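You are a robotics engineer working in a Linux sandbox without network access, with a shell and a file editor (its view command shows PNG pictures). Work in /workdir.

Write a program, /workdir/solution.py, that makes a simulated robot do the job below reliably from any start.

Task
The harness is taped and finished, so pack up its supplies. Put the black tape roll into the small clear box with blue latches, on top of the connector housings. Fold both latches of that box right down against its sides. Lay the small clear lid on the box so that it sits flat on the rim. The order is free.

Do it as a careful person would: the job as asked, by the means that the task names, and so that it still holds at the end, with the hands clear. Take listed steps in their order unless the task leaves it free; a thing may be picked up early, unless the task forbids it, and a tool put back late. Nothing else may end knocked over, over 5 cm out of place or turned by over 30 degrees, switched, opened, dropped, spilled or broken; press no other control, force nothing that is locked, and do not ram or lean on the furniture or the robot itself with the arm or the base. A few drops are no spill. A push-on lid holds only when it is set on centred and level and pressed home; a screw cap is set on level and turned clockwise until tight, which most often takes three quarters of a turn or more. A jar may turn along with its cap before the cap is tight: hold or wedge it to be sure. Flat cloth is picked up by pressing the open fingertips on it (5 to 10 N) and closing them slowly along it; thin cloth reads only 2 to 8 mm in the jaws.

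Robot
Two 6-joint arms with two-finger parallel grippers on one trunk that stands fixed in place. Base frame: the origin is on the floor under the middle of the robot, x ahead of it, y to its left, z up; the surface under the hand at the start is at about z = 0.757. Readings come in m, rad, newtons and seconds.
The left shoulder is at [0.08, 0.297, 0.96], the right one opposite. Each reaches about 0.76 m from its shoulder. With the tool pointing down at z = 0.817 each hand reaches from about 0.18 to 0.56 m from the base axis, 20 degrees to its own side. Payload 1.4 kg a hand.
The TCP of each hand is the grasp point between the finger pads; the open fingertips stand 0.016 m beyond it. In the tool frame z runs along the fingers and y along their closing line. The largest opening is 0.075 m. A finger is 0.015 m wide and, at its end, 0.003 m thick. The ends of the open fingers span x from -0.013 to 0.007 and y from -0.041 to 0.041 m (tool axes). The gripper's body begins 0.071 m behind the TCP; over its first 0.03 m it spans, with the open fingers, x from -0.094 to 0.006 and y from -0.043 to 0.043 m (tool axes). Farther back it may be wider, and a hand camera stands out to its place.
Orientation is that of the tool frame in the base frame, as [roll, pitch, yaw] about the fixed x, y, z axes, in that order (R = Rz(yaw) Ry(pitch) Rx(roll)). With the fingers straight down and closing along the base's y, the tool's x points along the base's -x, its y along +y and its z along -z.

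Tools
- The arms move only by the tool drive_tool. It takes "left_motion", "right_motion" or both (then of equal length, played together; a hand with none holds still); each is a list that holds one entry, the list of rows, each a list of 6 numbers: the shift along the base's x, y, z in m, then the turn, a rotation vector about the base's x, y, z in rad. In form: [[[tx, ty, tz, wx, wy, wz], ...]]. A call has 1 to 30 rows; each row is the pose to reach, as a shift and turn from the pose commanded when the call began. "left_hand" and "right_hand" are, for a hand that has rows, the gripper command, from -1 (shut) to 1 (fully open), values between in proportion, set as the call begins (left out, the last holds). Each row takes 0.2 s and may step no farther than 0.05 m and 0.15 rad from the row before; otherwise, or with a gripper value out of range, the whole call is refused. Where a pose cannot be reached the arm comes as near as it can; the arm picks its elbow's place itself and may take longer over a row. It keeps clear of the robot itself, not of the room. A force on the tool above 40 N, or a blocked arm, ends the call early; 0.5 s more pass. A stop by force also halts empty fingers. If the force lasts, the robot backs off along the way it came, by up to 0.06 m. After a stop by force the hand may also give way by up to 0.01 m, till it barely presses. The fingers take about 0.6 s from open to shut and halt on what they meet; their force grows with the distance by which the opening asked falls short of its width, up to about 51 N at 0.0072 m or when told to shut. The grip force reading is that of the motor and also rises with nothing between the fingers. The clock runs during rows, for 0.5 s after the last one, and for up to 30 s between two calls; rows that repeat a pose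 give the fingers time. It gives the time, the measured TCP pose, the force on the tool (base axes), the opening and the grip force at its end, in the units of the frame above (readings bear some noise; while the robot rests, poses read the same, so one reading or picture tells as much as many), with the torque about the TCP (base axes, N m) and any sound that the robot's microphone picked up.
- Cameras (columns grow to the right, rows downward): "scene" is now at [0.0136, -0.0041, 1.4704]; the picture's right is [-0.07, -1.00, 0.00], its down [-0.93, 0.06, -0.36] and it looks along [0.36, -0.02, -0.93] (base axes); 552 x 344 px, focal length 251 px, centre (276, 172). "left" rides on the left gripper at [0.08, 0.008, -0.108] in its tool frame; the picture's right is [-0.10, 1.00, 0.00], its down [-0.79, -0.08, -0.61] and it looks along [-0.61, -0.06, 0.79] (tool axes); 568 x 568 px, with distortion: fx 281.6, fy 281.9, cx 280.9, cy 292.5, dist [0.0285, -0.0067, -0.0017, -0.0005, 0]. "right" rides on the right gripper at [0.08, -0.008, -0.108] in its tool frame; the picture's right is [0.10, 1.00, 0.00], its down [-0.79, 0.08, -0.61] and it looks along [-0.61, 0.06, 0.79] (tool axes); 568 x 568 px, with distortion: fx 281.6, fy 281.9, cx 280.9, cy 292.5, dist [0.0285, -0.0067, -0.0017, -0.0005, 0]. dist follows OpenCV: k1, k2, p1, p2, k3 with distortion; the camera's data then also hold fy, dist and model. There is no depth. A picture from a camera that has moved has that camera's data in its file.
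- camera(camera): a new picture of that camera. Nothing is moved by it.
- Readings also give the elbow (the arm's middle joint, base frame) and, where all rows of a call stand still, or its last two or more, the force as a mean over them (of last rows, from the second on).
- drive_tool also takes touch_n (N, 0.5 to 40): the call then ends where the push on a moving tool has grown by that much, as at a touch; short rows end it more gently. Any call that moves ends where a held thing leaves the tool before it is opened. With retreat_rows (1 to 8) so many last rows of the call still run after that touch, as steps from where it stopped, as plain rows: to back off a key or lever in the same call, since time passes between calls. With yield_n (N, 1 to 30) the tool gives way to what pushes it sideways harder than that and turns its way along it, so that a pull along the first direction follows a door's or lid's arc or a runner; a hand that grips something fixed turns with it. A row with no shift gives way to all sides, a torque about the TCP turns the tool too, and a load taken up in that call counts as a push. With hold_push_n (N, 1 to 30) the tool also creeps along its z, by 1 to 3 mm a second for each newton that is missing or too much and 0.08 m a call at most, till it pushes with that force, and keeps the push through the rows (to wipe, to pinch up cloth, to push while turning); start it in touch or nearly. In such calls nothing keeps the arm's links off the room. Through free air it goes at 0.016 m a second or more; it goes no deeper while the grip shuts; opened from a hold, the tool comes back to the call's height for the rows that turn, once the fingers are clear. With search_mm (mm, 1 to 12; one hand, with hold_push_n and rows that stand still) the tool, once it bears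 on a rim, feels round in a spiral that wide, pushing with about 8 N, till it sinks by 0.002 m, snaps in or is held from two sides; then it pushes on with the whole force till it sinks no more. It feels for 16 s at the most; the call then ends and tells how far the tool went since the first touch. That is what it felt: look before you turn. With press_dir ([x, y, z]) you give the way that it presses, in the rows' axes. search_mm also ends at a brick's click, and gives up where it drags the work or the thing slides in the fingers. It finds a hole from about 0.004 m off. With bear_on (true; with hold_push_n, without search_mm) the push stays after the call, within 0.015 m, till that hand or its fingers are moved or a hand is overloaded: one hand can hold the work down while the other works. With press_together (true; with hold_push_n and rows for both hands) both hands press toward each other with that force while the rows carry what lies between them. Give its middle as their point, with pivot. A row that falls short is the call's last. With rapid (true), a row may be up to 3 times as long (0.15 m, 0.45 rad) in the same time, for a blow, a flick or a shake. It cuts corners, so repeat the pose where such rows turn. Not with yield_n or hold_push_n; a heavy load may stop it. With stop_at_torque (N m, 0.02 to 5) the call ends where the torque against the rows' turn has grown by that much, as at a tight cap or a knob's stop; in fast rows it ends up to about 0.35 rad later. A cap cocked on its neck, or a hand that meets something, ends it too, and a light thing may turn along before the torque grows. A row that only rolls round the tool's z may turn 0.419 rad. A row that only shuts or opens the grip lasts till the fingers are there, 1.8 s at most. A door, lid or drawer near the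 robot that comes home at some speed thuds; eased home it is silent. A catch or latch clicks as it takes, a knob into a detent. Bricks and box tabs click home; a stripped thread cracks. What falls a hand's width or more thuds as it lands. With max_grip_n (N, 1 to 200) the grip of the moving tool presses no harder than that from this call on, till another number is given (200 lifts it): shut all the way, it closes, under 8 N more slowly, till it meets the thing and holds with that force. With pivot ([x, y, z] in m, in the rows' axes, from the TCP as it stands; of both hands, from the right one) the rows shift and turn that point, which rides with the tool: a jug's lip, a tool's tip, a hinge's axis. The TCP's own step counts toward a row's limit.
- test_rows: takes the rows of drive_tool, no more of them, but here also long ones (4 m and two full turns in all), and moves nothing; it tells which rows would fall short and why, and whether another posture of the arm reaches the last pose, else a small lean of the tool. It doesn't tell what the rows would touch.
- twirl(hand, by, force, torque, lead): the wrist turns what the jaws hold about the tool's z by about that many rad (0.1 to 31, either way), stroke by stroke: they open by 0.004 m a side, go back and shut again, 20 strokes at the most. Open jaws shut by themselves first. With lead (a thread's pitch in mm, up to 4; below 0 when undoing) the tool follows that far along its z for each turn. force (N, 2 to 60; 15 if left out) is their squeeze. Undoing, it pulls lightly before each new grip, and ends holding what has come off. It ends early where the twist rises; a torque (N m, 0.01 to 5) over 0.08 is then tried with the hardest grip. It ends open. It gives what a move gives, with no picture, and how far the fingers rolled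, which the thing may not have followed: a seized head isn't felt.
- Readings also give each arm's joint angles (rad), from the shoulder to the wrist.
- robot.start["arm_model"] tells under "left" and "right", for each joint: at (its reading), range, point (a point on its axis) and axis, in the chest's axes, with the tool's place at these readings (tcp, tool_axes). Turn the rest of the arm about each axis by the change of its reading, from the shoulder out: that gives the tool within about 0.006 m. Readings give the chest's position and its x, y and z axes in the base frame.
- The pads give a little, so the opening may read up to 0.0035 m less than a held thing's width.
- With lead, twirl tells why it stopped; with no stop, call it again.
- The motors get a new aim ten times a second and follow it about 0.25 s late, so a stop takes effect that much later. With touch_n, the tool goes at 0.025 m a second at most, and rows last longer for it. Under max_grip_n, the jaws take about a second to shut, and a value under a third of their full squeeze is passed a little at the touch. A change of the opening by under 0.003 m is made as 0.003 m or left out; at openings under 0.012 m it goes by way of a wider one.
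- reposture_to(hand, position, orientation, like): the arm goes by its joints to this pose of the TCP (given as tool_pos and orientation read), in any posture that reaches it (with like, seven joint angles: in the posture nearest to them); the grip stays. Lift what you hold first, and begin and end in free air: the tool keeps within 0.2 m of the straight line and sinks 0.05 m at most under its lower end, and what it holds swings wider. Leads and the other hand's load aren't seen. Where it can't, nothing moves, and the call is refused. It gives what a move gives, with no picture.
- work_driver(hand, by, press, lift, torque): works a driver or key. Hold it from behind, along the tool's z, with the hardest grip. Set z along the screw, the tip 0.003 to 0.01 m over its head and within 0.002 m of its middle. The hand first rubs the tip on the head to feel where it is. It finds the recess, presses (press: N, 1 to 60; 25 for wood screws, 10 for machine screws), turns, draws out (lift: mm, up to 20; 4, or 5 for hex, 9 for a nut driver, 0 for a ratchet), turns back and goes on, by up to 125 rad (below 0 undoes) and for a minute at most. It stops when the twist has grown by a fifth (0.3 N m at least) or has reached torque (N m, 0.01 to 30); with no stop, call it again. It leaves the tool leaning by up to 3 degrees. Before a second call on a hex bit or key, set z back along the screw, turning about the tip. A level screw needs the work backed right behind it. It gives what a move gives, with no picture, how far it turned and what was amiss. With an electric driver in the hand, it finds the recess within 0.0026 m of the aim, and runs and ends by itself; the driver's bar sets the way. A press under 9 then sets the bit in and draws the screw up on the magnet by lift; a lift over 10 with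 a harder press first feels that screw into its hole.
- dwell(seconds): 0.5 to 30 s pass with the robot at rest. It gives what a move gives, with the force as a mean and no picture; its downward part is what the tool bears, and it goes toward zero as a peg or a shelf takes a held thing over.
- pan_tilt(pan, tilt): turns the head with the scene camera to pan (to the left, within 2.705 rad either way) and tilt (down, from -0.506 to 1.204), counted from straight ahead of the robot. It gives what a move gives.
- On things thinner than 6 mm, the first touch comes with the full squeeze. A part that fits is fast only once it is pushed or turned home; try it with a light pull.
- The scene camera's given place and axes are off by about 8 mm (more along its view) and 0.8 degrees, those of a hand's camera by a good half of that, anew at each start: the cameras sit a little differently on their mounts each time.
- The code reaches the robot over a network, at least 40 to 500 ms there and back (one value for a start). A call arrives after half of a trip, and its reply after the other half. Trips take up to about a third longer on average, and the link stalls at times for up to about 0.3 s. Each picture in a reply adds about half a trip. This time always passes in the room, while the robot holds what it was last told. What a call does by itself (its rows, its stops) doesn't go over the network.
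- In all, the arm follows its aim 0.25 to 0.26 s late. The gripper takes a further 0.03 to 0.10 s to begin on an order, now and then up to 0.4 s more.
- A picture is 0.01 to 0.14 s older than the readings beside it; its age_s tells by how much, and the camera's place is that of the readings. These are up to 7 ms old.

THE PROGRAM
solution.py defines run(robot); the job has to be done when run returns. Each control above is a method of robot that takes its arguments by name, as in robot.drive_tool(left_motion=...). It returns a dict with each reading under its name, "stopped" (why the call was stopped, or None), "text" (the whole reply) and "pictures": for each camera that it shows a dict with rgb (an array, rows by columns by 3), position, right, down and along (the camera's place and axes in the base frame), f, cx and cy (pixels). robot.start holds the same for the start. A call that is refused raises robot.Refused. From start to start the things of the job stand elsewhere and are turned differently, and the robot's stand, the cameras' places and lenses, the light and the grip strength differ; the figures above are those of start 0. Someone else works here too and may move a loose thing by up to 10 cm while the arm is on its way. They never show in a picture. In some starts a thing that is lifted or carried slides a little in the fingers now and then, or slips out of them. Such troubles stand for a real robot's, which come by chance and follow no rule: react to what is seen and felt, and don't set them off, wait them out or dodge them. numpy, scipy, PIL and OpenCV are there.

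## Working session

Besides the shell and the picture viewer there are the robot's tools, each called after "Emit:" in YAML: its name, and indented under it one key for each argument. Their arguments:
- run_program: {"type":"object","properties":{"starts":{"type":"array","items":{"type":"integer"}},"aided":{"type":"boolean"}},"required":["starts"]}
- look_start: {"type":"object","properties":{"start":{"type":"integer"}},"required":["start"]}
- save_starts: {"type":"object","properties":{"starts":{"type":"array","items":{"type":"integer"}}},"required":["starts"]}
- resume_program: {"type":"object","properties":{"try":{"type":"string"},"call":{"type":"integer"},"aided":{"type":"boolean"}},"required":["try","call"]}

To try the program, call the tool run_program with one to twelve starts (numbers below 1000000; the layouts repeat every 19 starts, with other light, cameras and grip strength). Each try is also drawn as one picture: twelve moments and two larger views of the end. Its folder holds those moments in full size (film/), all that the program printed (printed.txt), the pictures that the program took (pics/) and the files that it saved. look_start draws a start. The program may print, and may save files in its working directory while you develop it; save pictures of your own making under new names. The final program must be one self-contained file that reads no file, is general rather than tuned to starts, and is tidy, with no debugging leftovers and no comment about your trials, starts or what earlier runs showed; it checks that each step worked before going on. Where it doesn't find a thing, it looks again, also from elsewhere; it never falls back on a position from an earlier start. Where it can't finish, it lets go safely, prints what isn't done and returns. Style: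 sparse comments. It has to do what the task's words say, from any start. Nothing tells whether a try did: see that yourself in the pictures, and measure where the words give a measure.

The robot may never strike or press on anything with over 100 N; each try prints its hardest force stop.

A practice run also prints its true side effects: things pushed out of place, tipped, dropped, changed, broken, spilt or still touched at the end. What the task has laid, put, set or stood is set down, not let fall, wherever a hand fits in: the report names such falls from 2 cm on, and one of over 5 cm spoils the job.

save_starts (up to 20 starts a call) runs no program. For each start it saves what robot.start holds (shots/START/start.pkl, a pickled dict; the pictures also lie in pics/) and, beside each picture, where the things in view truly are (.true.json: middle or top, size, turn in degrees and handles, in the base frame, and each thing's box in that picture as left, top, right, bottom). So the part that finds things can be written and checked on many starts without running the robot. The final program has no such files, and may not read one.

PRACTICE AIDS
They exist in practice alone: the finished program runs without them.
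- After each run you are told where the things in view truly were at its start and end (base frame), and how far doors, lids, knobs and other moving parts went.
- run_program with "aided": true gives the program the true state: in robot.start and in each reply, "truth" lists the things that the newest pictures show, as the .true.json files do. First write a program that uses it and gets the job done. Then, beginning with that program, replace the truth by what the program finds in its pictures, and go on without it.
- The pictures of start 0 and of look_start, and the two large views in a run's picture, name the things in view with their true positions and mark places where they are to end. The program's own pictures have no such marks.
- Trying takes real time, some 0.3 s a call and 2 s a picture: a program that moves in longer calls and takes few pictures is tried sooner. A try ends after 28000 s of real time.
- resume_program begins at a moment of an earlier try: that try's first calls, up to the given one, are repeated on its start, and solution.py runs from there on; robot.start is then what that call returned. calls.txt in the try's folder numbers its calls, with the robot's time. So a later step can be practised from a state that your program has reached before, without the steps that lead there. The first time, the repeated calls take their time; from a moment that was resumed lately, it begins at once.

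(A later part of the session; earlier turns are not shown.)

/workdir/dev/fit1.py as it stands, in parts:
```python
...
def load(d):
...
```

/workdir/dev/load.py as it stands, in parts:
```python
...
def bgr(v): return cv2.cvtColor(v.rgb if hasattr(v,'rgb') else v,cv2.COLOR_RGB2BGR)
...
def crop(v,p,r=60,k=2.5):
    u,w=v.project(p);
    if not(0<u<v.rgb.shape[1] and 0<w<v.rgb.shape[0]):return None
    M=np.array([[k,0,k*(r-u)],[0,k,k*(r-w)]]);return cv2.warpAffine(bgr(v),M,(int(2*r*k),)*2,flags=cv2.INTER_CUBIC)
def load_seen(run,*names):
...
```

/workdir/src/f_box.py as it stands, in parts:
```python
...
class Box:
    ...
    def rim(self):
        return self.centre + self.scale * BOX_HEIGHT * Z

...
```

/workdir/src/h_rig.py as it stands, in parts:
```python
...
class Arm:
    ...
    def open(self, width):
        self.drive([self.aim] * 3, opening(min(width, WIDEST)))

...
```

```bash
cd /workdir && for s in 0 1 7; do echo "=== $s"; grep -v -E "^(check|press|shut|pinched|tilted|took|held)" runs/033_start$s/log.txt | cut -c1-260 | head -70; done
```

```text
=== 0
obs0 27 err 0 0 0.2 folds -3 -1 true 0 0 agree 0.69 0.86 box 461 145 -126
  tape [2. 1. 9.] 0.25 lid [  1.   0. -10.] -0.0 [26. 24. 14. 14.] | true tape 278 225 z 9 yaw -35 tilt 0  lid 184 44 z 10 yaw 66 tilt 0
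SNAPSHOT obs0 after 67 calls
chk err 2 1 -0.8 folds -3 0 true 0 0 agree 1813/2283 12008/12865 box 461 145 -126
chk err 1 -3 0.5 folds 69 1 true 68 0 agree 3011/3689 3899/5454 box 460 146 -128
2 a 58 r 22 d 0; 2 a 60 r 22 d 0; 5 a 64 r 23 d 0; 7 a 66 r 22 d 0; 10 a 95 r 26 d 0; 10 a 122 r 26 d 0; 10 a 141 r 24 d 0; chk err 1 0 0.6 folds 144 1 true 142 0 agree 6187/6766 4607/6466 box 460 146 -128
chk err 1 -0 0.8 folds 144 -1 true 142 0 agree 5107/5598 4493/6341 box 459 146 -128
chk err 0 -1 0.4 folds 179 -1 true 180 0 agree 2238/3027 4745/6580 box 462 147 -127
chk err 1 0 0.2 folds 179 -1 true 180 0 agree 1695/1 7596/8701 box 462 147 -127
chk err 3 -2 0.1 folds 178 -1 true 180 0 agree 3328/1 11468/12726 box 467 142 -149
chk err 3 1 0.3 folds 180 66 true 180 69 agree 1907/1 2190/2261 box 469 135 -150
2 a 57 r 18 d 0; 2 a 57 r 18 d -0; 5 a 61 r 18 d -0; 7 a 68 r 19 d -0; 7 a 70 r 20 d -0; 10 a 73 r 19 d 0; 12 a 101 r 25 d 0; 12 a 109 r 24 d 0; 12 a 118 r 23 d 0; 12 a 124 r 21 d -0; 15 a 131 r 21 d -0; 15 a 135 r 19 d 1; 17 a 142 r 18 d 0; chk err 3 2 -0.1 f
chk err 4 1 -0.5 folds 180 149 true 180 142 agree 4144/1 2441/4989 box 474 139 -148
chk err 3 0 0.1 folds 179 169 true 180 180 agree 4444/1 1245/3731 box 476 140 -149
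obs1 8 err 0 -1 0.5 folds 179 178 true 180 180 agree 3.26 1.01 box 476 140 -149
  tape [2. 1. 8.] 0.28 lid [  1.   0. -10.] -0.1 [30. 30. 18. 17.] | true tape 178 304 z 9 yaw -12 tilt 0  lid 163 100 z 10 yaw 89 tilt 0
SNAPSHOT obs1 after 233 calls
chk err 1 -1 0.5 folds 179 178 true 180 180 agree 1799/1 5531/6549 box 476 140 -149
obs2 8 err 0 -1 -0.3 folds 178 179 true 180 180 agree 5502.47 1.02 box 462 146 -126
  tape [2. 1. 9.] 0.26 lid [  1.   0. -10.] -0.1 [26. 30. 21. 25.] | true tape 279 225 z 9 yaw -35 tilt 0  lid 186 44 z 10 yaw 66 tilt 0
SNAPSHOT obs2 after 271 calls
tape (array([2., 1., 9.]), 0.225) (array([ 1., -0.,  9.]), 0.27) tape 279 225 z 9 yaw -35 tilt 0
grasped  r tipz 5.1 tape 279 223 z 9 yaw -35 tilt 0 w 58.6 F [-0. -0.  2.] | box [0.462, 0.146] -126.0 tilt 0
chk err 0 -1 -0.6 folds 179 180 true 180 180 agree 857/1 13970/15159 box 462 146 -126
lowered  r tipz 19.5 tape -1 0 z 23 yaw -36 tilt 1 w 58.6 F [3. 4. 2.] | box [0.462, 0.146] -126.0 tilt 0
obs3 8 err 0 -1 -0.4 folds 179 179 true 180 180 agree 7637.69 0.92 box 462 146 -126
  tape [ 0. -1.  9.] 0.29 lid [  1.  -0. -10.] -0.1 [30. 37. 20. 21.] | true tape -1 0 z 23 yaw -36 tilt 0  lid 186 44 z 10 yaw 66 tilt 0
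SNAPSHOT obs3 after 320 calls
lid (array([  2.,   1., -10.]), -0.1, array([52., 49., 20.,  8.])) (array([  1.,  -0., -10.]), -0.1, array([49., 36., 19.,  8.]))
grasped  l tipz 11.2  lid 187 46 z 10 yaw 66 tilt 0 w 5.3 F [ 1. -0.  2.] | box [0.462, 0.146] -126.0 tilt 0
tape (array([ 1., -0.,  9.]), 0.101) (array([ 0., -1.,  9.]), 0.09) tape -1 0 z 23 yaw -36 tilt 0
over     l tipz 71.7  lid 3 -0 z 71 yaw -1 tilt 1 w 5.3 F [ 3. -2. -2.] | box [0.462, 0.146] -126.0 tilt 0
home     l tipz 65.5  lid 2 1 z 66 yaw -1 tilt 0 w 5.3 F [ 0. -0.  2.] | box [0.462, 0.146] -126.0 tilt 0
obs4 8 err 0 -0 -0.2 folds 178 178 true 180 180 agree 1.09 0.95 box 462 146 -126
  tape [ 0. -0.  9.] 0.08 lid None | true tape -1 0 z 23 yaw -36 tilt 0  lid 2 1 z 65 yaw -1 tilt 0
SNAPSHOT obs4 after 370 calls
Setback: the lid was not found.
obs5 12 err 0 -1 -0.4 folds 177 179 true 180 180 agree 9.33 0.86 box 462 146 -126
  tape [ 0. -1.  9.] 0.06 lid [ 23. -17.  -9.] 0.1 [13. 12. 21. -0.] | true tape -1 0 z 23 yaw -36 tilt 0  lid 2 1 z 65 yaw -1 tilt 0
SNAPSHOT obs5 after 400 calls
lid (array([ 26., -17.,  -9.]), 0.9, array([23.,  0., 26.,  4.])) (array([ 23., -17.,  -9.]), 0.1, array([11.,  0., 19., -0.]))
grasped  l tipz 68.2  lid 1 1 z 65 yaw -1 tilt 0 w 5.3 F [-2.  0.  1.] | box [0.462, 0.146] -126.0 tilt 0
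tape (array([ 1., -2.,  9.]), 0.111) (array([ 0., -1.,  9.]), 0.096) tape -1 0 z 23 yaw -36 tilt 0
over     l tipz 70.1  lid 1 -27 z 66 yaw -1 tilt 1 w 5.0 F [-1.  0. -0.] | box [0.462, 0.146] -126.0 tilt 0
home     l tipz 68.3  lid -0 -27 z 66 yaw -1 tilt 0 w 5.3 F [-5.  1.  1.] | box [0.462, 0.145] -126.0 tilt 0
obs6 8 err 0 0 -0.2 folds 179 178 true 180 180 agree 1.20 0.89 box 462 145 -126
  tape [ 0. -1.  8.] 0.07 lid None | true tape -2 -0 z 23 yaw -36 tilt 0  lid -0 -27 z 65 yaw -1 tilt 0
SNAPSHOT obs6 after 453 calls
Setback: the lid was not found.
obs7 12 err 1 0 -0.2 folds 180 178 true 180 180 agree 2.30 0.87 box 462 145 -126
  tape [ 0. -1.  8.] 0.06 lid None | true tape -2 -0 z 23 yaw -36 tilt 0  lid -0 -27 z 65 yaw -1 tilt 0
SNAPSHOT obs7 after 483 calls
Setback: the lid was not found.
obs8 12 err 0 1 -0.2 folds 180 177 true 180 180 agree 1.64 0.89 box 462 145 -126
  tape [-0. -0.  8.] 0.06 lid [ 16.  -8. -65.] -85.9 [ 1.  8. 12.  7.] | true tape -2 -0 z 23 yaw -36 tilt 0  lid -0 -27 z 65 yaw -1 tilt 0
SNAPSHOT obs8 after 514 calls
Setback: a thing is out of reach.
obs9 4 err 1 -0 0.0 folds 179 177 true 180 180 agree 0.95 0.95 box 462 145 -126
  tape [ 0. -1.  9.] 0.11 lid None | true tape -2 -0 z 23 yaw -36 tilt 0  lid -0 -27 z 65 yaw -1 tilt 0
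SNAPSHOT obs9 after 525 calls
Setback: the lid was not found.
obs10 12 err 1 -0 -0.6 folds 180 179 true 180 180 agree 1.55 0.88 box 462 145 -126
  tape [ 0. -1.  9.] 0.05 lid None | true tape -2 -0 z 23 yaw -36 tilt 0  lid -0 -27 z 65 yaw -1 tilt 0
SNAPSHOT obs10 after 551 calls
Setback: the lid was not found.
obs11 12 err 0 1 -0.2 folds 177 176 true 180 180 agree 1579.84 0.86 box 462 145 -126
  tape [-0. -0.  9.] 0.07 lid [ -0.  -1. -10.] 0.4 [11.  0. 45. 18.] | true tape -2 -0 z 23 yaw -36 tilt 0  lid -0 -27 z 65 yaw -1 tilt 0
SNAPSHOT obs11 after 581 calls
lid (array([ -1.,   1., -10.]), -0.0, array([13.,  0., 56.,  8.])) (array([ -0.,  -1., -10.]), 0.4, array([14.,  0., 45.,  7.]))
grasped  l tipz 67.6  lid 2 -26 z 65 yaw -1 tilt 0 w 5.3 F [-3.  2.  0.] | box [0.462, 0.146] -126.0 tilt 0
=== 1
obs0 27 err 0 0 0.1 folds 0 -5 true 0 0 agree 0.81 0.66 box 495 202 161
  tape [-4. -0.  6.] 0.16 lid [ -2.   1. -10.] -0.7 [15.  3. 16. 14.] | true tape -235 160 z 9 yaw 30 tilt 0  lid 99 193 z 10 yaw 76 tilt 0
SNAPSHOT obs0 after 62 calls
chk err 2 1 0.3 folds -1 -7 true 0 0 agree 7344/8824 2634/3658 box 495 202 161
   TEXT 84 right hand out of reach, approached as far as the arm can: row 16 (row 16: the arm would meet the other arm; short by 0.032 m and 0.052 rad)
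Setback: the right arm was stopped: out of reach.
obs1 8 err 1 -1 -0.3 folds 54 -6 true 51 0 agree 0.71 0.77 box 492 201 161
  tape [-2. -2.  7.] 0.14 lid [ -4.   1. -10.] -0.4 [15.  0. 25. 17.] | true tape -237 158 z 9 yaw 30 tilt 0  lid 96 191 z 10 yaw 76 tilt 0
SNAPSHOT obs1 after 114 calls
chk err 0 -3 -2.2 folds 54 -5 true 51 0 agree -2634/5971 2386/4321 box 492 201 161
Setback: the box is not as it was expected.
obs2 8 err -1 -1 -0.7 folds 51 -10 true 51 0 agree 0.63 0.20 box 492 201 161
  tape [-4.  0.  7.] 0.17 lid [ -4.   2. -10.] -0.7 [13.  0. 22. 13.] | true tape -237 158 z 9 yaw 30 tilt 0  lid 96 191 z 10 yaw 76 tilt 0
SNAPSHOT obs2 after 145 calls
chk err 0 -1 -0.0 folds 51 -9 true 51 0 agree 81/239 3823/4974 box 492 201 161
2 a 38 r 15 d 0; 2 a 39 r 15 d 0; 5 a 49 r 15 d 0; 5 a 48 r 15 d 0; 7 a 95 r 21 d 0; 7 a 122 r 21 d 0; 7 a 131 r 24 d 0; 7 a 136 r 24 d 0; 10 a 143 r 25 d 0; chk err -1 4 -1.1 folds 140 -11 true 140 0 agree 2698/2978 3370/4993 box 491 199 162
chk err -1 -1 0.1 folds 140 -5 true 140 0 agree 4929/5461 6164/7791 box 490 199 162
chk err -2 -1 0.4 folds 180 -4 true 180 0 agree 1805/2335 5774/7445 box 489 199 162
chk err -0 -2 0.0 folds 179 -5 true 180 0 agree 6401/7705 2096/3178 box 489 199 162
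chk err 1 0 -0.1 folds 179 -6 true 180 0 agree 6476/7247 488/754 box 487 202 141
chk err 11 4 -0.5 folds 173 70 true 180 67 agree 3436/1 2288/3190 box 480 196 141
2 a 53 r 18 d -0; 2 a 55 r 18 d -0; 5 a 60 r 18 d -0; 7 a 71 r 17 d -0; 7 a 76 r 22 d -0; 10 a 110 r 22 d -0; 10 a 143 r 24 d -0; chk err 12 2 0.1 folds 171 132 true 180 132 agree 3483/1 3540/4155 box 479 196 141
chk err 2 -1 -0.2 folds 173 133 true 180 132 agree 3570/1 5077/5867 box 479 196 141
chk err 0 -2 -0.6 folds 173 181 true 180 180 agree 4190/1 2428/3179 box 481 196 141
obs3 8 err -1 0 -0.6 folds 177 178 true 180 180 agree 1.08 5566.32 box 481 196 141
  tape [-5. -0.  7.] 0.11 lid [ -4.   1. -10.] -0.7 [13.  0. 25. 12.] | true tape -283 57 z 9 yaw 50 tilt 0  lid 20 201 z 10 yaw -84 tilt 0
SNAPSHOT obs3 after 313 calls
chk err -1 -0 -0.2 folds 179 178 true 180 180 agree 6122/7273 2174/1 box 481 196 141
obs4 8 err -0 0 -0.6 folds 178 177 true 180 180 agree 0.75 3808.65 box 496 202 161
  tape [-3. -0.  7.] 0.10 lid [ -4.   1. -10.] -0.6 [15.  0. 23. 13.] | true tape -234 161 z 9 yaw 30 tilt 0  lid 100 193 z 10 yaw 76 tilt 0
SNAPSHOT obs4 after 350 calls
tape (array([-3., -0.,  7.]), 0.162) (array([-3., -1.,  7.]), 0.168) tape -234 161 z 9 yaw 30 tilt 0
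grasped  l tipz 10.3 tape -229 160 z 9 yaw 15 tilt 0 w 14.1 F [ 5. -3. -0.] | box [0.496, 0.202] 161.0 tilt 0
chk err 0 1 0.1 folds 179 179 true 180 180 agree 19883/19994 3970/1 box 496 202 161
lowered  l tipz 37.5 tape 1 -1 z 34 yaw 16 tilt 1 w 14.1 F [0. 0. 1.] | box [0.496, 0.202] 161.0 tilt 0
obs5 8 err 3 -0 -1.1 folds 170 180 true 180 180 agree 0.68 4010.57 box 496 202 161
  tape [-1.  1.  8.] 0.14 lid [ -2.   4. -10.] -0.8 [ 7.  0. 17. 18.] | true tape 0 -1 z 23 yaw 16 tilt 0  lid 100 193 z 10 yaw 76 tilt 0
SNAPSHOT obs5 after 398 calls
chk err 4 1 -0.8 folds 170 179 true 180 180 agree 854/2678 3115/1 box 496 202 161
chk err 1 2 -0.1 folds 177 178 true 180 180 agree 1369/2546 3214/1 box 499 202 161
obs6 8 err -0 -1 0.1 folds 178 176 true 180 180 agree 0.89 4916.17 box 499 202 161
  tape [-5. -1.  9.] 0.05 lid [ -3.   0. -10.] -0.7 [15.  0. 21. 16.] | true tape 1 0 z 23 yaw 17 tilt 0  lid 102 194 z 10 yaw 76 tilt 0
SNAPSHOT obs6 after 439 calls
lid (array([ -3.,   0., -10.]), -0.6, array([26.,  0., 18.,  6.])) (array([ -3.,   0., -10.]), -0.7, array([25.,  0., 19.,  5.]))
Setback: the lid has moved.
obs7 8 err 0 -1 0.0 folds 178 176 true 180 180 agree 1.02 6856.44 box 499 202 161
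  tape [-4. -1.  9.] 0.08 lid [ -2.   1. -10.] -0.7 [14.  0. 26. 16.] | true tape 1 0 z 23 yaw 17 tilt 0  lid 102 194 z 10 yaw 76 tilt 0
SNAPSHOT obs7 after 468 calls
lid (array([ -2.,  -0., -10.]), -0.7, array([12.,  0., 41.,  6.])) (array([ -2.,   1., -10.]), -0.7, array([12.,  0., 36.,  6.]))
grasped  l tipz 11.2  lid 103 194 z 10 yaw 76 tilt 0 w 5.3 F [ 1. -1.  1.] | box [0.499, 0.202] 161.0 tilt 0
tape (array([-2.,  1.,  9.]), 0.115) (array([-4., -1.,  9.]), 0.009) tape 1 0 z 23 yaw 17 tilt 0
over     l tipz 68.8  lid 2 2 z 72 yaw 0 tilt 1 w 5.3 F [ 2. -0. -2.] | box [0.499, 0.202] 161.0 tilt 0
home     l tipz 64.1  lid 1 1 z 68 yaw 0 tilt 1 w 5.3 F [ 2. -0. -1.] | box [0.499, 0.202] 161.0 tilt 0
obs8 4 err -0 -1 -0.0 folds 178 177 true 180 180 agree 0.88 605.74 box 499 202 161
  tape [-5. -1.  9.] 0.01 lid None | true tape 1 0 z 23 yaw 17 tilt 0  lid 1 1 z 65 yaw 0 tilt 0
SNAPSHOT obs8 after 507 calls
Setback: the lid was not found.
obs9 12 err -1 -0 0.0 folds 177 176 true 180 180 agree 0.79 1.19 box 499 202 161
  tape [-5. -1.  9.] 0.01 lid [ 169. -565.  -65.] -30.4 [ 0. -2. 12. 22.] | true tape 1 0 z 23 yaw 17 tilt 0  lid 1 1 z 65 yaw 0 tilt 0
SNAPSHOT obs9 after 537 calls
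lid (array([ 159., -567.,  -65.]), -27.4, array([ 2.,  0., 30., 17.])) (array([ 169., -565.,  -65.]), -30.4, array([ 3.,  1., 18.,  4.]))
Setback: the lid has moved.
obs10 4 err -0 -1 0.1 folds 176 176 true 180 180 agree 0.78 889.27 box 499 202 161
  tape [-5. -1. 10.] 0.01 lid None | true tape 1 0 z 23 yaw 17 tilt 0  lid 1 1 z 65 yaw 0 tilt 0
SNAPSHOT obs10 after 557 calls
Setback: the lid was not found.
obs11 12 err -1 -0 -0.3 folds 177 179 true 180 180 agree 0.76 448.31 box 499 202 161
  tape [-5. -1.  9.] 0.02 lid None | true tape 1 0 z 23 yaw 17 tilt 0  lid 1 1 z 65 yaw 0 tilt 0
SNAPSHOT obs11 after 589 calls
Setback: the lid was not found.
=== 7
obs0 27 err 0 0 0.4 folds -1 -4 true 0 0 agree 0.82 0.75 box 582 -33 143
  tape [1. 0. 8.] 0.24 lid [ 1. -1. -9.] 0.8 [12. 26. 15. 14.] | true tape -117 141 z 9 yaw 50 tilt 0  lid 107 257 z 10 yaw -30 tilt 0
SNAPSHOT obs0 after 63 calls
chk err 7 -6 1.2 folds 0 -3 true 0 0 agree 13175/14408 3679/4689 box 582 -33 143
Setback: the box is not as it was expected.
obs1 8 err 1 -1 -0.3 folds 1 -3 true 0 0 agree 0.76 0.73 box 580 -34 145
  tape [1. 0. 8.] 0.27 lid [ 1. -1. -9.] 0.4 [20. 23. 15. 19.] | true tape -113 143 z 9 yaw 48 tilt 0  lid 115 251 z 10 yaw -32 tilt 0
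SNAPSHOT obs1 after 102 calls
chk err 2 -1 0.6 folds 1 -3 true 0 0 agree 13466/14063 2430/2896 box 580 -34 145
chk err 4 1 -0.4 folds 67 -3 true 68 0 agree 2175/2496 4528/5880 box 578 -37 145
2 a 55 r 18 d -0; 2 a 57 r 18 d 0; 5 a 61 r 18 d 0; 7 a 65 r 18 d 0; 10 a 67 r 19 d 0; 12 a 73 r 19 d 0; 15 a 106 r 23 d 0; 15 a 112 r 21 d 0; 17 a 117 r 19 d 0; 20 a 122 r 16 d 0; 22 a 131 r 16 d 0; chk err 3 2 -1.4 folds 105 -2 true 105 0 agree 3413/3712 452
Setback: a latch did not go far enough.
obs2 4 err 2 -1 0.2 folds 105 2 true 105 0 agree 1.73 0.74 box 580 -37 146
  tape [1. 0. 8.] 0.36 lid [ 1. -2. -9.] -0.2 [24. 26. 18. 15.] | true tape -109 142 z 9 yaw 47 tilt 0  lid 121 247 z 10 yaw -33 tilt 0
SNAPSHOT obs2 after 159 calls
chk err 2 -2 0.1 folds 105 1 true 105 0 agree 1261/1585 2933/4213 box 580 -37 146
2 a 93 r 22 d -0; 2 a 99 r 20 d -0; 5 a 104 r 20 d -0; 7 a 108 r 21 d -0; 10 a 110 r 21 d -0; 12 a 110 r 21 d -0; 15 a 115 r 22 d -1; 17 a 125 r 23 d -1; 17 a 133 r 23 d -1; 17 a 133 r 22 d -1; 20 a 139 r 20 d -2; chk err 3 -1 0.5 folds 138 0 true 133 0 agree 
chk err 1 2 0.2 folds 135 -0 true 133 0 agree 4631/5151 5316/7475 box 584 -41 145
Setback: a latch was not squeezed flat.
obs3 8 err 0 -1 0.3 folds 136 2 true 136 0 agree 0.93 0.70 box 610 -55 149
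  tape [ 1. -0.  7.] 0.26 lid [ 1. -1. -9.] 0.4 [19. 29. 15. 15.] | true tape -67 148 z 9 yaw 44 tilt 0  lid 168 240 z 10 yaw -36 tilt 0
SNAPSHOT obs3 after 238 calls
chk err -0 1 -1.0 folds 135 -0 true 136 0 agree 3892/4516 4845/6847 box 610 -55 149
Setback: a latch was not squeezed flat.
obs4 8 err 1 0 1.2 folds 147 -7 true 141 0 agree 1.04 0.77 box 654 -84 149
  tape [ 1. -1.  9.] 0.35 lid [ 1. -2. -9.] 0.6 [19. 26. 15. 19.] | true tape -14 146 z 9 yaw 44 tilt 0  lid 221 238 z 10 yaw -36 tilt 0
SNAPSHOT obs4 after 286 calls
chk err 0 1 0.8 folds 146 -7 true 141 0 agree 3663/4529 4782/6688 box 654 -84 149
chk err 0 -1 -0.3 folds 180 -8 true 180 0 agree 957/2158 4644/6485 box 654 -73 150
chk err 3 -2 0.2 folds 181 -8 true 180 0 agree 20716/22086 2736/3930 box 654 -73 150
chk err 2 -3 -0.6 folds 181 -8 true 180 0 agree 18975/19525 3013/3843 box 651 -72 93
chk err 6 3 2.3 folds 182 60 true 180 52 agree 3561/1 1387/2208 box 652 -75 91
2 a 42 r 18 d 0; 2 a 43 r 18 d -0; 5 a 49 r 19 d -0; 7 a 90 r 24 d -0; 7 a 120 r 27 d -0; 7 a 137 r 25 d -0; 7 a 153 r 24 d -0; chk err 4 2 0.6 folds 181 160 true 180 158 agree 3215/1 3515/3796 box 652 -75 91
chk err 2 1 0.2 folds 179 159 true 180 158 agree 5120/1 4356/4966 box 652 -75 91
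chk err 3 1 0.9 folds 177 180 true 180 180 agree 5224/1 2813/3444 box 652 -78 90
obs5 8 err 2 1 0.9 folds 179 179 true 180 180 agree 2972.12 0.90 box 652 -78 90
  tape [ 1. -0.  9.] 0.30 lid [ 2. -1. -9.] 0.6 [19. 29. 16. 11.] | true tape -138 61 z 9 yaw -77 tilt 0  lid -96 310 z 10 yaw 23 tilt 0
SNAPSHOT obs5 after 407 calls
chk err 3 -3 0.5 folds 179 179 true 180 180 agree 20870/21739 3347/1 box 652 -78 90
obs6 8 err 2 -0 0.2 folds 180 177 true 180 180 agree 0.82 4356.86 box 651 -82 150
  tape [ 1. -0.  8.] 0.23 lid [ 2. -1. -9.] 0.5 [14. 30. 13. 12.] | true tape -15 146 z 9 yaw 43 tilt 0  lid 222 234 z 10 yaw -37 tilt 0
SNAPSHOT obs6 after 446 calls
tape (array([ 1., -0.,  8.]), 0.288) (array([ 0., -0.,  8.]), 0.301) tape -15 146 z 9 yaw 43 tilt 0
grasped  r tipz 8.2 tape -15 146 z 9 yaw 43 tilt 0 w 56.2 F [-1. -1.  0.] | box [0.651, -0.082] 150.0 tilt 2
chk err 2 -1 0.1 folds 183 177 true 180 180 agree 19325/21190 1062/1 box 651 -82 150
lowered  r tipz 26.1 tape -6 -4 z 28 yaw 61 tilt 11 w 56.2 F [3. 2. 1.] | box [0.651, -0.082] 150.0 tilt 2
obs7 8 err -0 -0 0.2 folds 180 176 true 180 180 agree 0.82 3809.91 box 651 -82 150
  tape [ 1. -3. 10.] 0.06 lid [ 1. -2. -9.] 0.3 [21. 28. 16. 14.] | true tape -13 -3 z 23 yaw 61 tilt 14  lid 222 234 z 10 yaw -37 tilt 0
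SNAPSHOT obs7 after 494 calls
lid (array([ 4., -4., -9.]), 0.8, array([22., 47.,  7.,  5.])) (array([ 1., -2., -9.]), 0.3, array([ 6., 29.,  0.,  0.]))
grasped  r tipz 14.6  lid 223 235 z 10 yaw -37 tilt 0 w 5.3 F [0. 1. 0.] | box [0.651, -0.082] 150.0 tilt 2
   STOPPED drive_tool stopped in row 1 (right hand): the held thing left the tool; the commanded pose is now the measured one
   TEXT 506 stopped in row 1 (right hand): the held thing left the tool; the commanded pose is now the measured one
Setback: the right arm was stopped: stopped in row 1 (right hand): the held thing left the tool; the commanded pose is now the measured one.
obs8 8 err 1 0 0.3 folds 180 175 true 180 180 agree 0.78 1342.44 box 651 -82 150
  tape [ 2. -3. 10.] 0.04 lid [ 1. -1. -9.] 0.5 [22. 22. 18. 13.] | true tape -13 -3 z 23 yaw 61 tilt 14  lid 225 237 z 10 yaw -37 tilt 0
SNAPSHOT obs8 after 534 calls
lid (array([-2.,  4., -9.]), -0.2, array([ 0., -1., 47., 36.])) (array([ 1., -1., -9.]), 0.5, array([ 3.,  1., -1., 36.]))
grasped  r tipz 12.5  lid 228 240 z 10 yaw -37 tilt 0 w 5.3 F [-2.  0.  2.] | box [0.651, -0.082] 150.0 tilt 2
tape (array([ 1., -5., 10.]), 0.026) (array([ 2., -3., 10.]), 0.019) tape -13 -3 z 23 yaw 61 tilt 14
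Setback: the box has moved.
```

```bash
cd /workdir && sed -n 1,62p runs/033_start7/log.txt | cut -c1-420
```

```text
obs0 27 err 0 0 0.4 folds -1 -4 true 0 0 agree 0.82 0.75 box 582 -33 143
  tape [1. 0. 8.] 0.24 lid [ 1. -1. -9.] 0.8 [12. 26. 15. 14.] | true tape -117 141 z 9 yaw 50 tilt 0  lid 107 257 z 10 yaw -30 tilt 0
SNAPSHOT obs0 after 63 calls
chk err 7 -6 1.2 folds 0 -3 true 0 0 agree 13175/14408 3679/4689 box 582 -33 143
took l w 2.7; held l w 2.7; chk err 7 -1 0.1 folds -1 -3 true 0 0 agree -1004/1419 2484/5588 box 581 -33 145
Setback: the box is not as it was expected.
obs1 8 err 1 -1 -0.3 folds 1 -3 true 0 0 agree 0.76 0.73 box 580 -34 145
  tape [1. 0. 8.] 0.27 lid [ 1. -1. -9.] 0.4 [20. 23. 15. 19.] | true tape -113 143 z 9 yaw 48 tilt 0  lid 115 251 z 10 yaw -32 tilt 0
SNAPSHOT obs1 after 102 calls
chk err 2 -1 0.6 folds 1 -3 true 0 0 agree 13466/14063 2430/2896 box 580 -34 145
took l w 2.7; held l w 2.7; chk err 4 2 -0.9 folds 1 -3 true 0 0 agree 945/1540 3582/5379 box 580 -37 145
pinched r w 8.7; tilted r w 8.7; chk err 4 2 -0.4 folds 66 -3 true 68 0 agree 928/1376 3492/4303 box 577 -37 145
chk err 4 1 -0.4 folds 67 -3 true 68 0 agree 2175/2496 4528/5880 box 578 -37 145
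2 a 55 r 18 d -0; 2 a 57 r 18 d 0; 5 a 61 r 18 d 0; 7 a 65 r 18 d 0; 10 a 67 r 19 d 0; 12 a 73 r 19 d 0; 15 a 106 r 23 d 0; 15 a 112 r 21 d 0; 17 a 117 r 19 d 0; 20 a 122 r 16 d 0; 22 a 131 r 16 d 0; chk err 3 2 -1.4 folds 105 -2 true 105 0 agree 3413/3712 4524/5425 box 580 -37 146
Setback: a latch did not go far enough.
obs2 4 err 2 -1 0.2 folds 105 2 true 105 0 agree 1.73 0.74 box 580 -37 146
  tape [1. 0. 8.] 0.36 lid [ 1. -2. -9.] -0.2 [24. 26. 18. 15.] | true tape -109 142 z 9 yaw 47 tilt 0  lid 121 247 z 10 yaw -33 tilt 0
SNAPSHOT obs2 after 159 calls
chk err 2 -2 0.1 folds 105 1 true 105 0 agree 1261/1585 2933/4213 box 580 -37 146
took r w 2.7; held r w 2.7; chk err 3 -1 0.3 folds 105 1 true 105 0 agree 3005/3198 1668/2881 box 580 -39 146
2 a 93 r 22 d -0; 2 a 99 r 20 d -0; 5 a 104 r 20 d -0; 7 a 108 r 21 d -0; 10 a 110 r 21 d -0; 12 a 110 r 21 d -0; 15 a 115 r 22 d -1; 17 a 125 r 23 d -1; 17 a 133 r 23 d -1; 17 a 133 r 22 d -1; 20 a 139 r 20 d -2; chk err 3 -1 0.5 folds 138 0 true 133 0 agree 3385/3551 1458/2575 box 584 -41 145
chk err 1 2 0.2 folds 135 -0 true 133 0 agree 4631/5151 5316/7475 box 584 -41 145
shut 7   r tip -4 -5 folds [133.   0.] w 0.0 F [-3. -2.  2.] | box [0.617, -0.059] 146.0 tilt 0
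shut 12  r tip -3 -8 folds [136.   0.] w 0.0 F [4. 3. 2.] | box [0.607, -0.054] 144.0 tilt 0
shut 17  r tip -4 -19 folds [136.   0.] w 0.0 F [-0.  1.  1.] | box [0.604, -0.054] 145.0 tilt 16
Setback: a latch was not squeezed flat.
obs3 8 err 0 -1 0.3 folds 136 2 true 136 0 agree 0.93 0.70 box 610 -55 149
  tape [ 1. -0.  7.] 0.26 lid [ 1. -1. -9.] 0.4 [19. 29. 15. 15.] | true tape -67 148 z 9 yaw 44 tilt 0  lid 168 240 z 10 yaw -36 tilt 0
SNAPSHOT obs3 after 238 calls
chk err -0 1 -1.0 folds 135 -0 true 136 0 agree 3892/4516 4845/6847 box 610 -55 149
shut 7   r tip -5 -5 folds [141.   0.] w 0.0 F [ 4.  1. -0.] | box [0.638, -0.075] 146.0 tilt 2
shut 12  r tip -2 -11 folds [141.   0.] w 0.0 F [ 0.  0. -0.] | box [0.646, -0.08] 147.0 tilt 2
shut 17  r tip -5 -12 folds [141.   0.] w 0.0 F [-3. -2.  1.] | box [0.654, -0.084] 149.0 tilt 2
Setback: a latch was not squeezed flat.
obs4 8 err 1 0 1.2 folds 147 -7 true 141 0 agree 1.04 0.77 box 654 -84 149
  tape [ 1. -1.  9.] 0.35 lid [ 1. -2. -9.] 0.6 [19. 26. 15. 19.] | true tape -14 146 z 9 yaw 44 tilt 0  lid 221 238 z 10 yaw -36 tilt 0
SNAPSHOT obs4 after 286 calls
chk err 0 1 0.8 folds 146 -7 true 141 0 agree 3663/4529 4782/6688 box 654 -84 149
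shut 12  r tip -11 2 folds [142.   0.] w 1.9 F [1. 0. 2.] | box [0.662, -0.08] 149.0 tilt 1
shut 17  r tip -3 -13 folds [180.   0.] w 12.5 F [-1. -1. -1.] | box [0.656, -0.074] 150.0 tilt 1
chk err 0 -1 -0.3 folds 180 -8 true 180 0 agree 957/2158 4644/6485 box 654 -73 150
chk err 3 -2 0.2 folds 181 -8 true 180 0 agree 20716/22086 2736/3930 box 654 -73 150
took l w 2.7; chk err 2 -3 -0.7 folds 181 -8 true 180 0 agree 22971/23469 2988/3740 box 651 -72 93
chk err 2 -3 -0.6 folds 181 -8 true 180 0 agree 18975/19525 3013/3843 box 651 -72 93
took l w 2.7; held l w 2.7; chk err 4 1 2.2 folds 181 -7 true 180 0 agree 1936/1 695/1529 box 653 -74 91
pinched r w 8.4; tilted r w 8.4; chk err 6 2 3.5 folds 181 62 true 180 52 agree 1227/1 673/1142 box 652 -75 91
chk err 6 3 2.3 folds 182 60 true 180 52 agree 3561/1 1387/2208 box 652 -75 91
2 a 42 r 18 d 0; 2 a 43 r 18 d -0; 5 a 49 r 19 d -0; 7 a 90 r 24 d -0; 7 a 120 r 27 d -0; 7 a 137 r 25 d -0; 7 a 153 r 24 d -0; chk err 4 2 0.6 folds 181 160 true 180 158 agree 3215/1 3515/3796 box 652 -75 91
chk err 2 1 0.2 folds 179 159 true 180 158 agree 5120/1 4356/4966 box 652 -75 91
shut 16  r tip -4 -11 folds [180. 180.] w 12.2 F [-3. -1.  1.] | box [0.652, -0.078] 90.0 tilt 2
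chk err 3 1 0.9 folds 177 180 true 180 180 agree 5224/1 2813/3444 box 652 -78 90
obs5 8 err 2 1 0.9 folds 179 179 true 180 180 agree 2972.12 0.90 box 652 -78 90
  tape [ 1. -0.  9.] 0.30 lid [ 2. -1. -9.] 0.6 [19. 29. 16. 11.] | true tape -138 61 z 9 yaw -77 tilt 0  lid -96 310 z 10 yaw 23 tilt 0
SNAPSHOT obs5 after 407 calls
chk err 3 -3 0.5 folds 179 179 true 180 180 agree 20870/21739 3347/1 box 652 -78 90
took l w 2.7; chk err 9 -6 -0.0 folds 180 179 true 180 180 agree 24347/24945 2956/1 box 651 -82 150
obs6 8 err 2 -0 0.2 folds 180 177 true 180 180 agree 0.82 4356.86 box 651 -82 150
  tape [ 1. -0.  8.] 0.23 lid [ 2. -1. -9.] 0.5 [14. 30. 13. 12.] | true tape -15 146 z 9 yaw 43 tilt 0  lid 222 234 z 10 yaw -37 tilt 0
SNAPSHOT obs6 after 446 calls
tape (array([ 1., -0.,  8.]), 0.288) (array([ 0., -0.,  8.]), 0.301) tape -15 146 z 9 yaw 43 tilt 0
grasped  r tipz 8.2 tape -15 146 z 9 yaw 43 tilt 0 w 56.2 F [-1. -1.  0.] | box [0.651, -0.082] 150.0 tilt 2
chk err 2 -1 0.1 folds 183 177 true 180 180 agree 19325/21190 1062/1 box 651 -82 150
```

```bash
cd /workdir && ls runs/033_start7 runs/033_start7/film; grep -h -E "^shut" runs/033_start0/log.txt runs/033_start1/log.txt | cut -c1-200; cat src/b_kin.py src/c_body.py
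```

```text
runs/033_start7:
calls.txt
film
film.png
log.txt
obs0.pkl
obs0_seen.pkl
obs1.pkl
obs1_seen.pkl
obs2.pkl
obs2_seen.pkl
obs3.pkl
obs3_seen.pkl
obs4.pkl
obs4_seen.pkl
obs5.pkl
obs5_seen.pkl
obs6.pkl
obs6_seen.pkl
obs7.pkl
obs7_seen.pkl
obs8.pkl
obs8_seen.pkl
pics
printed.txt
solution.py

runs/033_start7/film:
00_0s.png
01_36s.png
02_65s.png
03_109s.png
04_201s.png
05_292s.png
06_362s.png
07_509s.png
08_708s.png
09_920s.png
10_1025s.png
11_1162s.png
shut 11  l tip -4 -9 folds [180.   0.] w 11.8 F [-3.  1. -0.] | box [0.461, 0.148] -127.0 tilt 0
shut 16  l tip -5 -18 folds [180.   0.] w 12.7 F [ 2. -1.  1.] | box [0.462, 0.147] -127.0 tilt 0
shut 12  l tip -4 -10 folds [180. 180.] w 12.1 F [ 3. -1.  1.] | box [0.476, 0.14] -149.0 tilt 0
shut 17  l tip -2 -17 folds [180. 180.] w 13.0 F [ 2. -1.  0.] | box [0.476, 0.14] -149.0 tilt 0
shut 9   l tip -5 -8 folds [180.   0.] w 11.4 F [ 0. -0. -0.] | box [0.491, 0.199] 162.0 tilt 3
shut 14  l tip -4 -15 folds [180.   0.] w 12.2 F [0. 1. 0.] | box [0.489, 0.199] 162.0 tilt 0
shut 17  l tip -4 -17 folds [180.   0.] w 12.5 F [ 0. -0.  2.] | box [0.489, 0.199] 162.0 tilt 0
shut 6   l tip -2 -6 folds [180. 132.] w 2.7 F [-1.  2.  2.] | box [0.481, 0.196] 141.0 tilt 21
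shut 11  l tip -3 -9 folds [180. 180.] w 11.0 F [-6.  3.  1.] | box [0.481, 0.197] 141.0 tilt 3
shut 16  l tip -3 -16 folds [180. 180.] w 11.8 F [ 3. -2.  1.] | box [0.481, 0.196] 141.0 tilt 0
shut 17  l tip -4 -13 folds [180. 180.] w 12.5 F [-0. -0.  0.] | box [0.499, 0.202] 161.0 tilt 0


# ---------------------------------------------------------------- arm kinematics

# Errors of an arm: joint offsets, sag under gravity, gear play, the camera's turn and shift on its mount,
# and the shift of the arm's foot.
OFFSET, SAG, PLAY = slice(0, 6), slice(6, 12), slice(12, 18)
MOUNT_TURN, MOUNT_SHIFT, FOOT_SHIFT = slice(18, 21), slice(21, 24), slice(24, 27)
ERROR_MEAN = np.r_[np.zeros(6), [0, 0.0008, 0, 0.006, 0.005, 0.01], [-0.0022] + [-0.0003] * 5, np.zeros(9)]
ERROR_SPREAD = np.r_[[0.012] * 3, [0.05] * 3, [1e-6, 0.001, 0.002, 0.006, 0.006, 0.01], [0.0015] * 6, [0.007] * 6,
                     [0.01] * 3]
LINK_MASS = np.array([0.0, 1.0, 1.0, 0.4, 0.4, 0.7])
STIFFNESS = np.array([80, 80, 80, 10, 10, 10.0])  # N m per rad between a joint and its aim
TIP = np.array([-0.001, 0.0, 0.016])  # between the fingertips, in the tool frame
HOME = np.array([0, 0, np.pi / 2, 0, np.pi / 2, 0])  # upper arm upright, the rest straight ahead


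class Chain:
    """Kinematics of one arm, as read and as it truly stands. Joint angles and poses may come in stacks."""

    def __init__(self, model, chest):
        self.at = np.array(model["at"])[JOINTS]
        self.points = np.array(model["point"])[JOINTS] + chest
        self.axes = unit(np.array(model["axis"])[JOINTS])
        self.low, self.high = np.array(model["range"])[JOINTS].T
        self.tcp = np.array(model["tcp"]) + chest
        self.tool_axes = square_up(np.array(model["tool_axes"]).T)
        self.home = self.frames(HOME)
        self.error = ERROR_MEAN.copy()

    def frames(self, q):
        """TCP, tool axes, and a point and the direction of every joint axis."""
        R, t = np.tile(np.eye(3), q.shape[:-1] + (1, 1)), 0.0
        points, axes = [], []
        for i, K in enumerate(skew(self.axes)):
            points.append(R @ self.points[i] + t)
            axes.append(R @ self.axes[i])
            angle = (q[..., i] - self.at[i])[..., None, None]
            R = R @ (np.eye(3) + np.sin(angle) * K + (1 - np.cos(angle)) * K @ K)
            t = points[-1] - R @ self.points[i]
        return R @ self.tcp + t, R @ self.tool_axes, np.stack(points, -2), np.stack(axes, -2)

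    def solve(self, p, R):
        """Joint angles for a pose, with the elbow up; NaN where the arm is too short."""
        tcp, tool_axes, points, axes = self.home
        R = R @ tool_axes.T
        wrist = p + R @ (np.r_[points[4, 0], points[5, 1:]] - tcp) - points[0]
        pan = np.arctan2(wrist[..., 1], wrist[..., 0])
        c, s = np.cos(pan)[..., None], np.sin(pan)[..., None]
        ahead, left = c * R[..., 0, :] + s * R[..., 1, :], c * R[..., 1, :] - s * R[..., 0, :]
        pitch = np.arctan2(-R[..., 2, 0], ahead[..., 0])
        shoulder, upper, fore, palm = np.diff(points[:5], axis=0)
        far = np.hypot(wrist[..., 0], wrist[..., 1]) - shoulder[0] - palm[0] * np.cos(pitch)
        up = wrist[..., 2] - shoulder[2] + palm[0] * np.sin(pitch)
        a, b = upper[2], np.hypot(fore[0], fore[2])
        cosine = (far ** 2 + up ** 2 - a * a - b * b) / (2 * a * b)
        elbow = np.arccos(np.where(np.abs(cosine) < 1, cosine, np.nan))
        q2 = np.arctan2(far, up) - np.arctan2(b * np.sin(elbow), a + b * np.cos(elbow))
        q3 = elbow - np.arctan2(fore[0], fore[2])
        turns = [pan * axes[0, 2], q2, q3, pitch - q2 - q3, np.arcsin(np.clip(left[..., 0], -1, 1)) * axes[4, 2],
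                 np.arctan2(-left[..., 2], left[..., 1]) * axes[5, 0]]
        return HOME + np.stack(turns, -1)

    def gravity(self, q):
        p, _, points, axes = self.frames(q)
        middles = (points + np.concatenate([points[..., 1:, :], p[..., None, :]], -2)) / 2
        borne = np.triu(np.ones((6, 6))) * LINK_MASS
        moment = borne @ middles - borne.sum(1)[:, None] * points
        return -9.8 * (axes[..., 0] * moment[..., 1] - axes[..., 1] * moment[..., 0])

    def bend(self, q, slack=0.0):
        """True joint angles less the read ones."""
        e = self.error
        return e[OFFSET] + e[SAG] * self.gravity(q) + e[PLAY] * slack

    def reading(self, p, R):
        """Read joint angles at which the tool truly has a pose."""
        true = self.solve(p - self.error[FOOT_SHIFT], R)
        return true - self.bend(true - self.error[OFFSET])

    def strained(self, q, force):
        """Aimed joint angles at which the arm, standing at q, pushes with a force at its fingertips."""
        p, R, points, axes = self.frames(q)
        return q + np.cross(axes, (p + R @ TIP)[..., None, :] - points) @ force / STIFFNESS

    def room(self, q):
        """How far the joints are from the ends of their ranges; negative beyond them."""
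        return np.nan_to_num(np.minimum(q - self.low - 0.25 * np.eye(6)[2], self.high - q), nan=-1).min(-1)

    def carry(self, q, slack, p, R):
        """Where a frame on the tool truly is, given where it is read; also the joint axes."""
        _, _, points, axes = self.frames(q)
        for point, axis, angle in zip(points[::-1], axes[::-1], self.bend(q, slack)[::-1]):
            Q = rot(axis * angle)
            p, R = Q @ (p - point) + point, Q @ R
        return p + self.error[FOOT_SHIFT], R, points + self.error[FOOT_SHIFT], axes


# ---------------------------------------------------------------- the robot's shape

# Sections of a finger in the tool frame: z, x of the slanted edge, thickness. The straight edge is at x = 0.006.
FINGER = np.array([[0.016, -0.008, 0.003], [0.008, -0.015, 0.004], [0.0, -0.021, 0.005], [-0.01, -0.03, 0.0075],
                   [-0.022, -0.041, 0.012], [-0.038, -0.06, 0.018], [-0.056, -0.092, 0.024]])
FINGER_BALLS = np.array([[x, t / 2, min(z, 0.0145), t / 2] for z, edge, t in FINGER
                         for x in np.linspace(edge + t / 2, 0.006 - t / 2, 3 if z > -0.03 else 5)])
HAND_BALLS = np.array([[x, y, -0.079, 0.017] for x in (-0.08, -0.056, -0.032, -0.008) for y in (-0.028, 0, 0.028)]
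                      + [[-0.044, 0, z, 0.032] for z in (-0.11, -0.14, -0.17)]
                      + [[-0.082, 0, -0.1, 0.018], [0.005, 0, -0.12, 0.013], [0.035, 0, -0.12, 0.014],
                         [0.08, 0, -0.117, 0.028]])
FINGERS, FOREARM, UPPER_ARM = 2 * len(FINGER_BALLS), 7, 5  # numbers of balls


def finger_balls(width):
    one = FINGER_BALLS + [0, width / 2, 0, 0]
    return np.r_[one, one * [1, -1, 1, 1]]


def hand_balls(p, R, width):
    """Centres and radii of balls that fill the fingers (first) and the rest of the hand."""
    balls = np.r_[finger_balls(width), HAND_BALLS]
    return p[..., None, :] + balls[:, :3] @ np.swapaxes(R, -1, -2), balls[:, 3]


def arm_balls(chain, q, width):
    """The same for a whole arm at read joint angles."""
    p, R, points, axes = chain.frames(q + chain.bend(q))
    centres, radii = hand_balls(p, R, width)
    shoulder, elbow, wrist, motor = (points[..., i, :] for i in (1, 2, 3, 4))
    up = axes[..., 4, :] * chain.home[3][4, 2]
    crook = 0.06 * np.cross(unit(wrist - elbow), axes[..., 2, :])
    links = [(motor + 0.008 * up, 0.04), (motor + 0.028 * up, 0.038), (wrist, 0.058), (elbow, 0.06)]
    links += [(wrist + (elbow + crook - wrist) * s, 0.044) for s in np.linspace(0.14, 0.86, 6)]
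    links += [(shoulder + (elbow - shoulder) * s, 0.05) for s in np.linspace(0, 0.8, UPPER_ARM)]
    centres = np.concatenate([centres, np.stack([c for c, _ in links], -2)], -2)
    return centres + chain.error[FOOT_SHIFT], np.r_[radii, [r for _, r in links]]


def gap(a, b):
    """Least clearance between two sets of balls."""
    square = (a[0] ** 2).sum(-1)[..., None] + (b[0] ** 2).sum(-1)[..., None, :] - 2 * a[0] @ np.swapaxes(b[0], -1, -2)
    return (np.sqrt(np.maximum(square, 0)) - a[1][:, None] - b[1]).min((-2, -1))


def some(balls, part):
    return balls[0][..., part, :], balls[1][part]


def own_gap(balls):
    """Clearance between a hand and the upper arm that carries it."""
    return gap(some(balls, slice(-UPPER_ARM - FOREARM)), some(balls, slice(-UPPER_ARM, None)))


def block(middle, axes, half):
    """An obstacle: the distance of points from a block."""
    def distance(points):
        beyond = np.abs((points - middle) @ axes) - half
        return np.linalg.norm(np.maximum(beyond, 0), axis=-1) + np.minimum(beyond.max(-1), 0)

    return distance


def slab(top):
    return lambda points: points[..., 2] - top


def block_gap(balls, blocks):
    """Least clearance between balls and obstacles."""
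    return np.min([(distance(balls[0]) - balls[1]).min(-1) for distance in blocks], axis=0)


CHEST = block([0.04, 0, 0.7], np.eye(3), [0.12, 0.42, 0.205])
```

```bash
cd /workdir && export OMP_NUM_THREADS=1 OPENBLAS_NUM_THREADS=1 && cat dev/mont.py && cat > dev/t40.py <<'E'
exec(open('/workdir/dev/load.py').read())
ims=[]
for run,n in (('033_start0','obs4'),('033_start1','obs8')):
    S=load_seen(run,n)
    print([s[0] for s in S])
    k=0
    for label,v,T,O,D in S:
        if label in('tape','home') or (label=='obs' and k<4):
            k+=label=='obs'
            if label=='obs':
                c=crop(v,O['box'].rim(),120,2.0)
            else: c=cv2.resize(bgr(v),(480,480))
            if c is not None: ims.append(c)
cv2.imwrite('/workdir/pics/t40.png',np.vstack([np.hstack((ims+[ims[0]*0]*4)[i:i+4]) for i in range(0,len(ims),4)]))
E
python3 dev/t40.py
```

```text
import sys,cv2,numpy as np
def mont(files,out,cols,scale=1.0,crop=None,label=True):
    ims=[]
    for f in files:
        im=cv2.imread(f) if isinstance(f,str) else f
        if crop: im=im[crop[1]:crop[3],crop[0]:crop[2]]
        im=cv2.resize(im,None,fx=scale,fy=scale,interpolation=cv2.INTER_CUBIC if scale>1 else cv2.INTER_AREA)
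        if label and isinstance(f,str): cv2.putText(im,f[-32:],(3,12),0,0.4,(0,255,255),1)
        ims.append(im)
    h=max(i.shape[0] for i in ims);w=max(i.shape[1] for i in ims)
    rows=(len(ims)+cols-1)//cols
    M=np.zeros((rows*h,cols*w,3),np.uint8)
    for k,i in enumerate(ims): M[k//cols*h:k//cols*h+i.shape[0],k%cols*w:k%cols*w+i.shape[1]]=i
    cv2.imwrite(out,M)
if __name__=='__main__':
    mont(sys.argv[4:],sys.argv[1],int(sys.argv[2]),float(sys.argv[3]))
['lid', 'grasped', 'tape', 'over', 'home', 'obs', 'obs', 'obs', 'obs', 'obs', 'obs', 'obs', 'obs']
['lid', 'grasped', 'tape', 'over', 'home', 'obs', 'obs', 'obs', 'obs']
```

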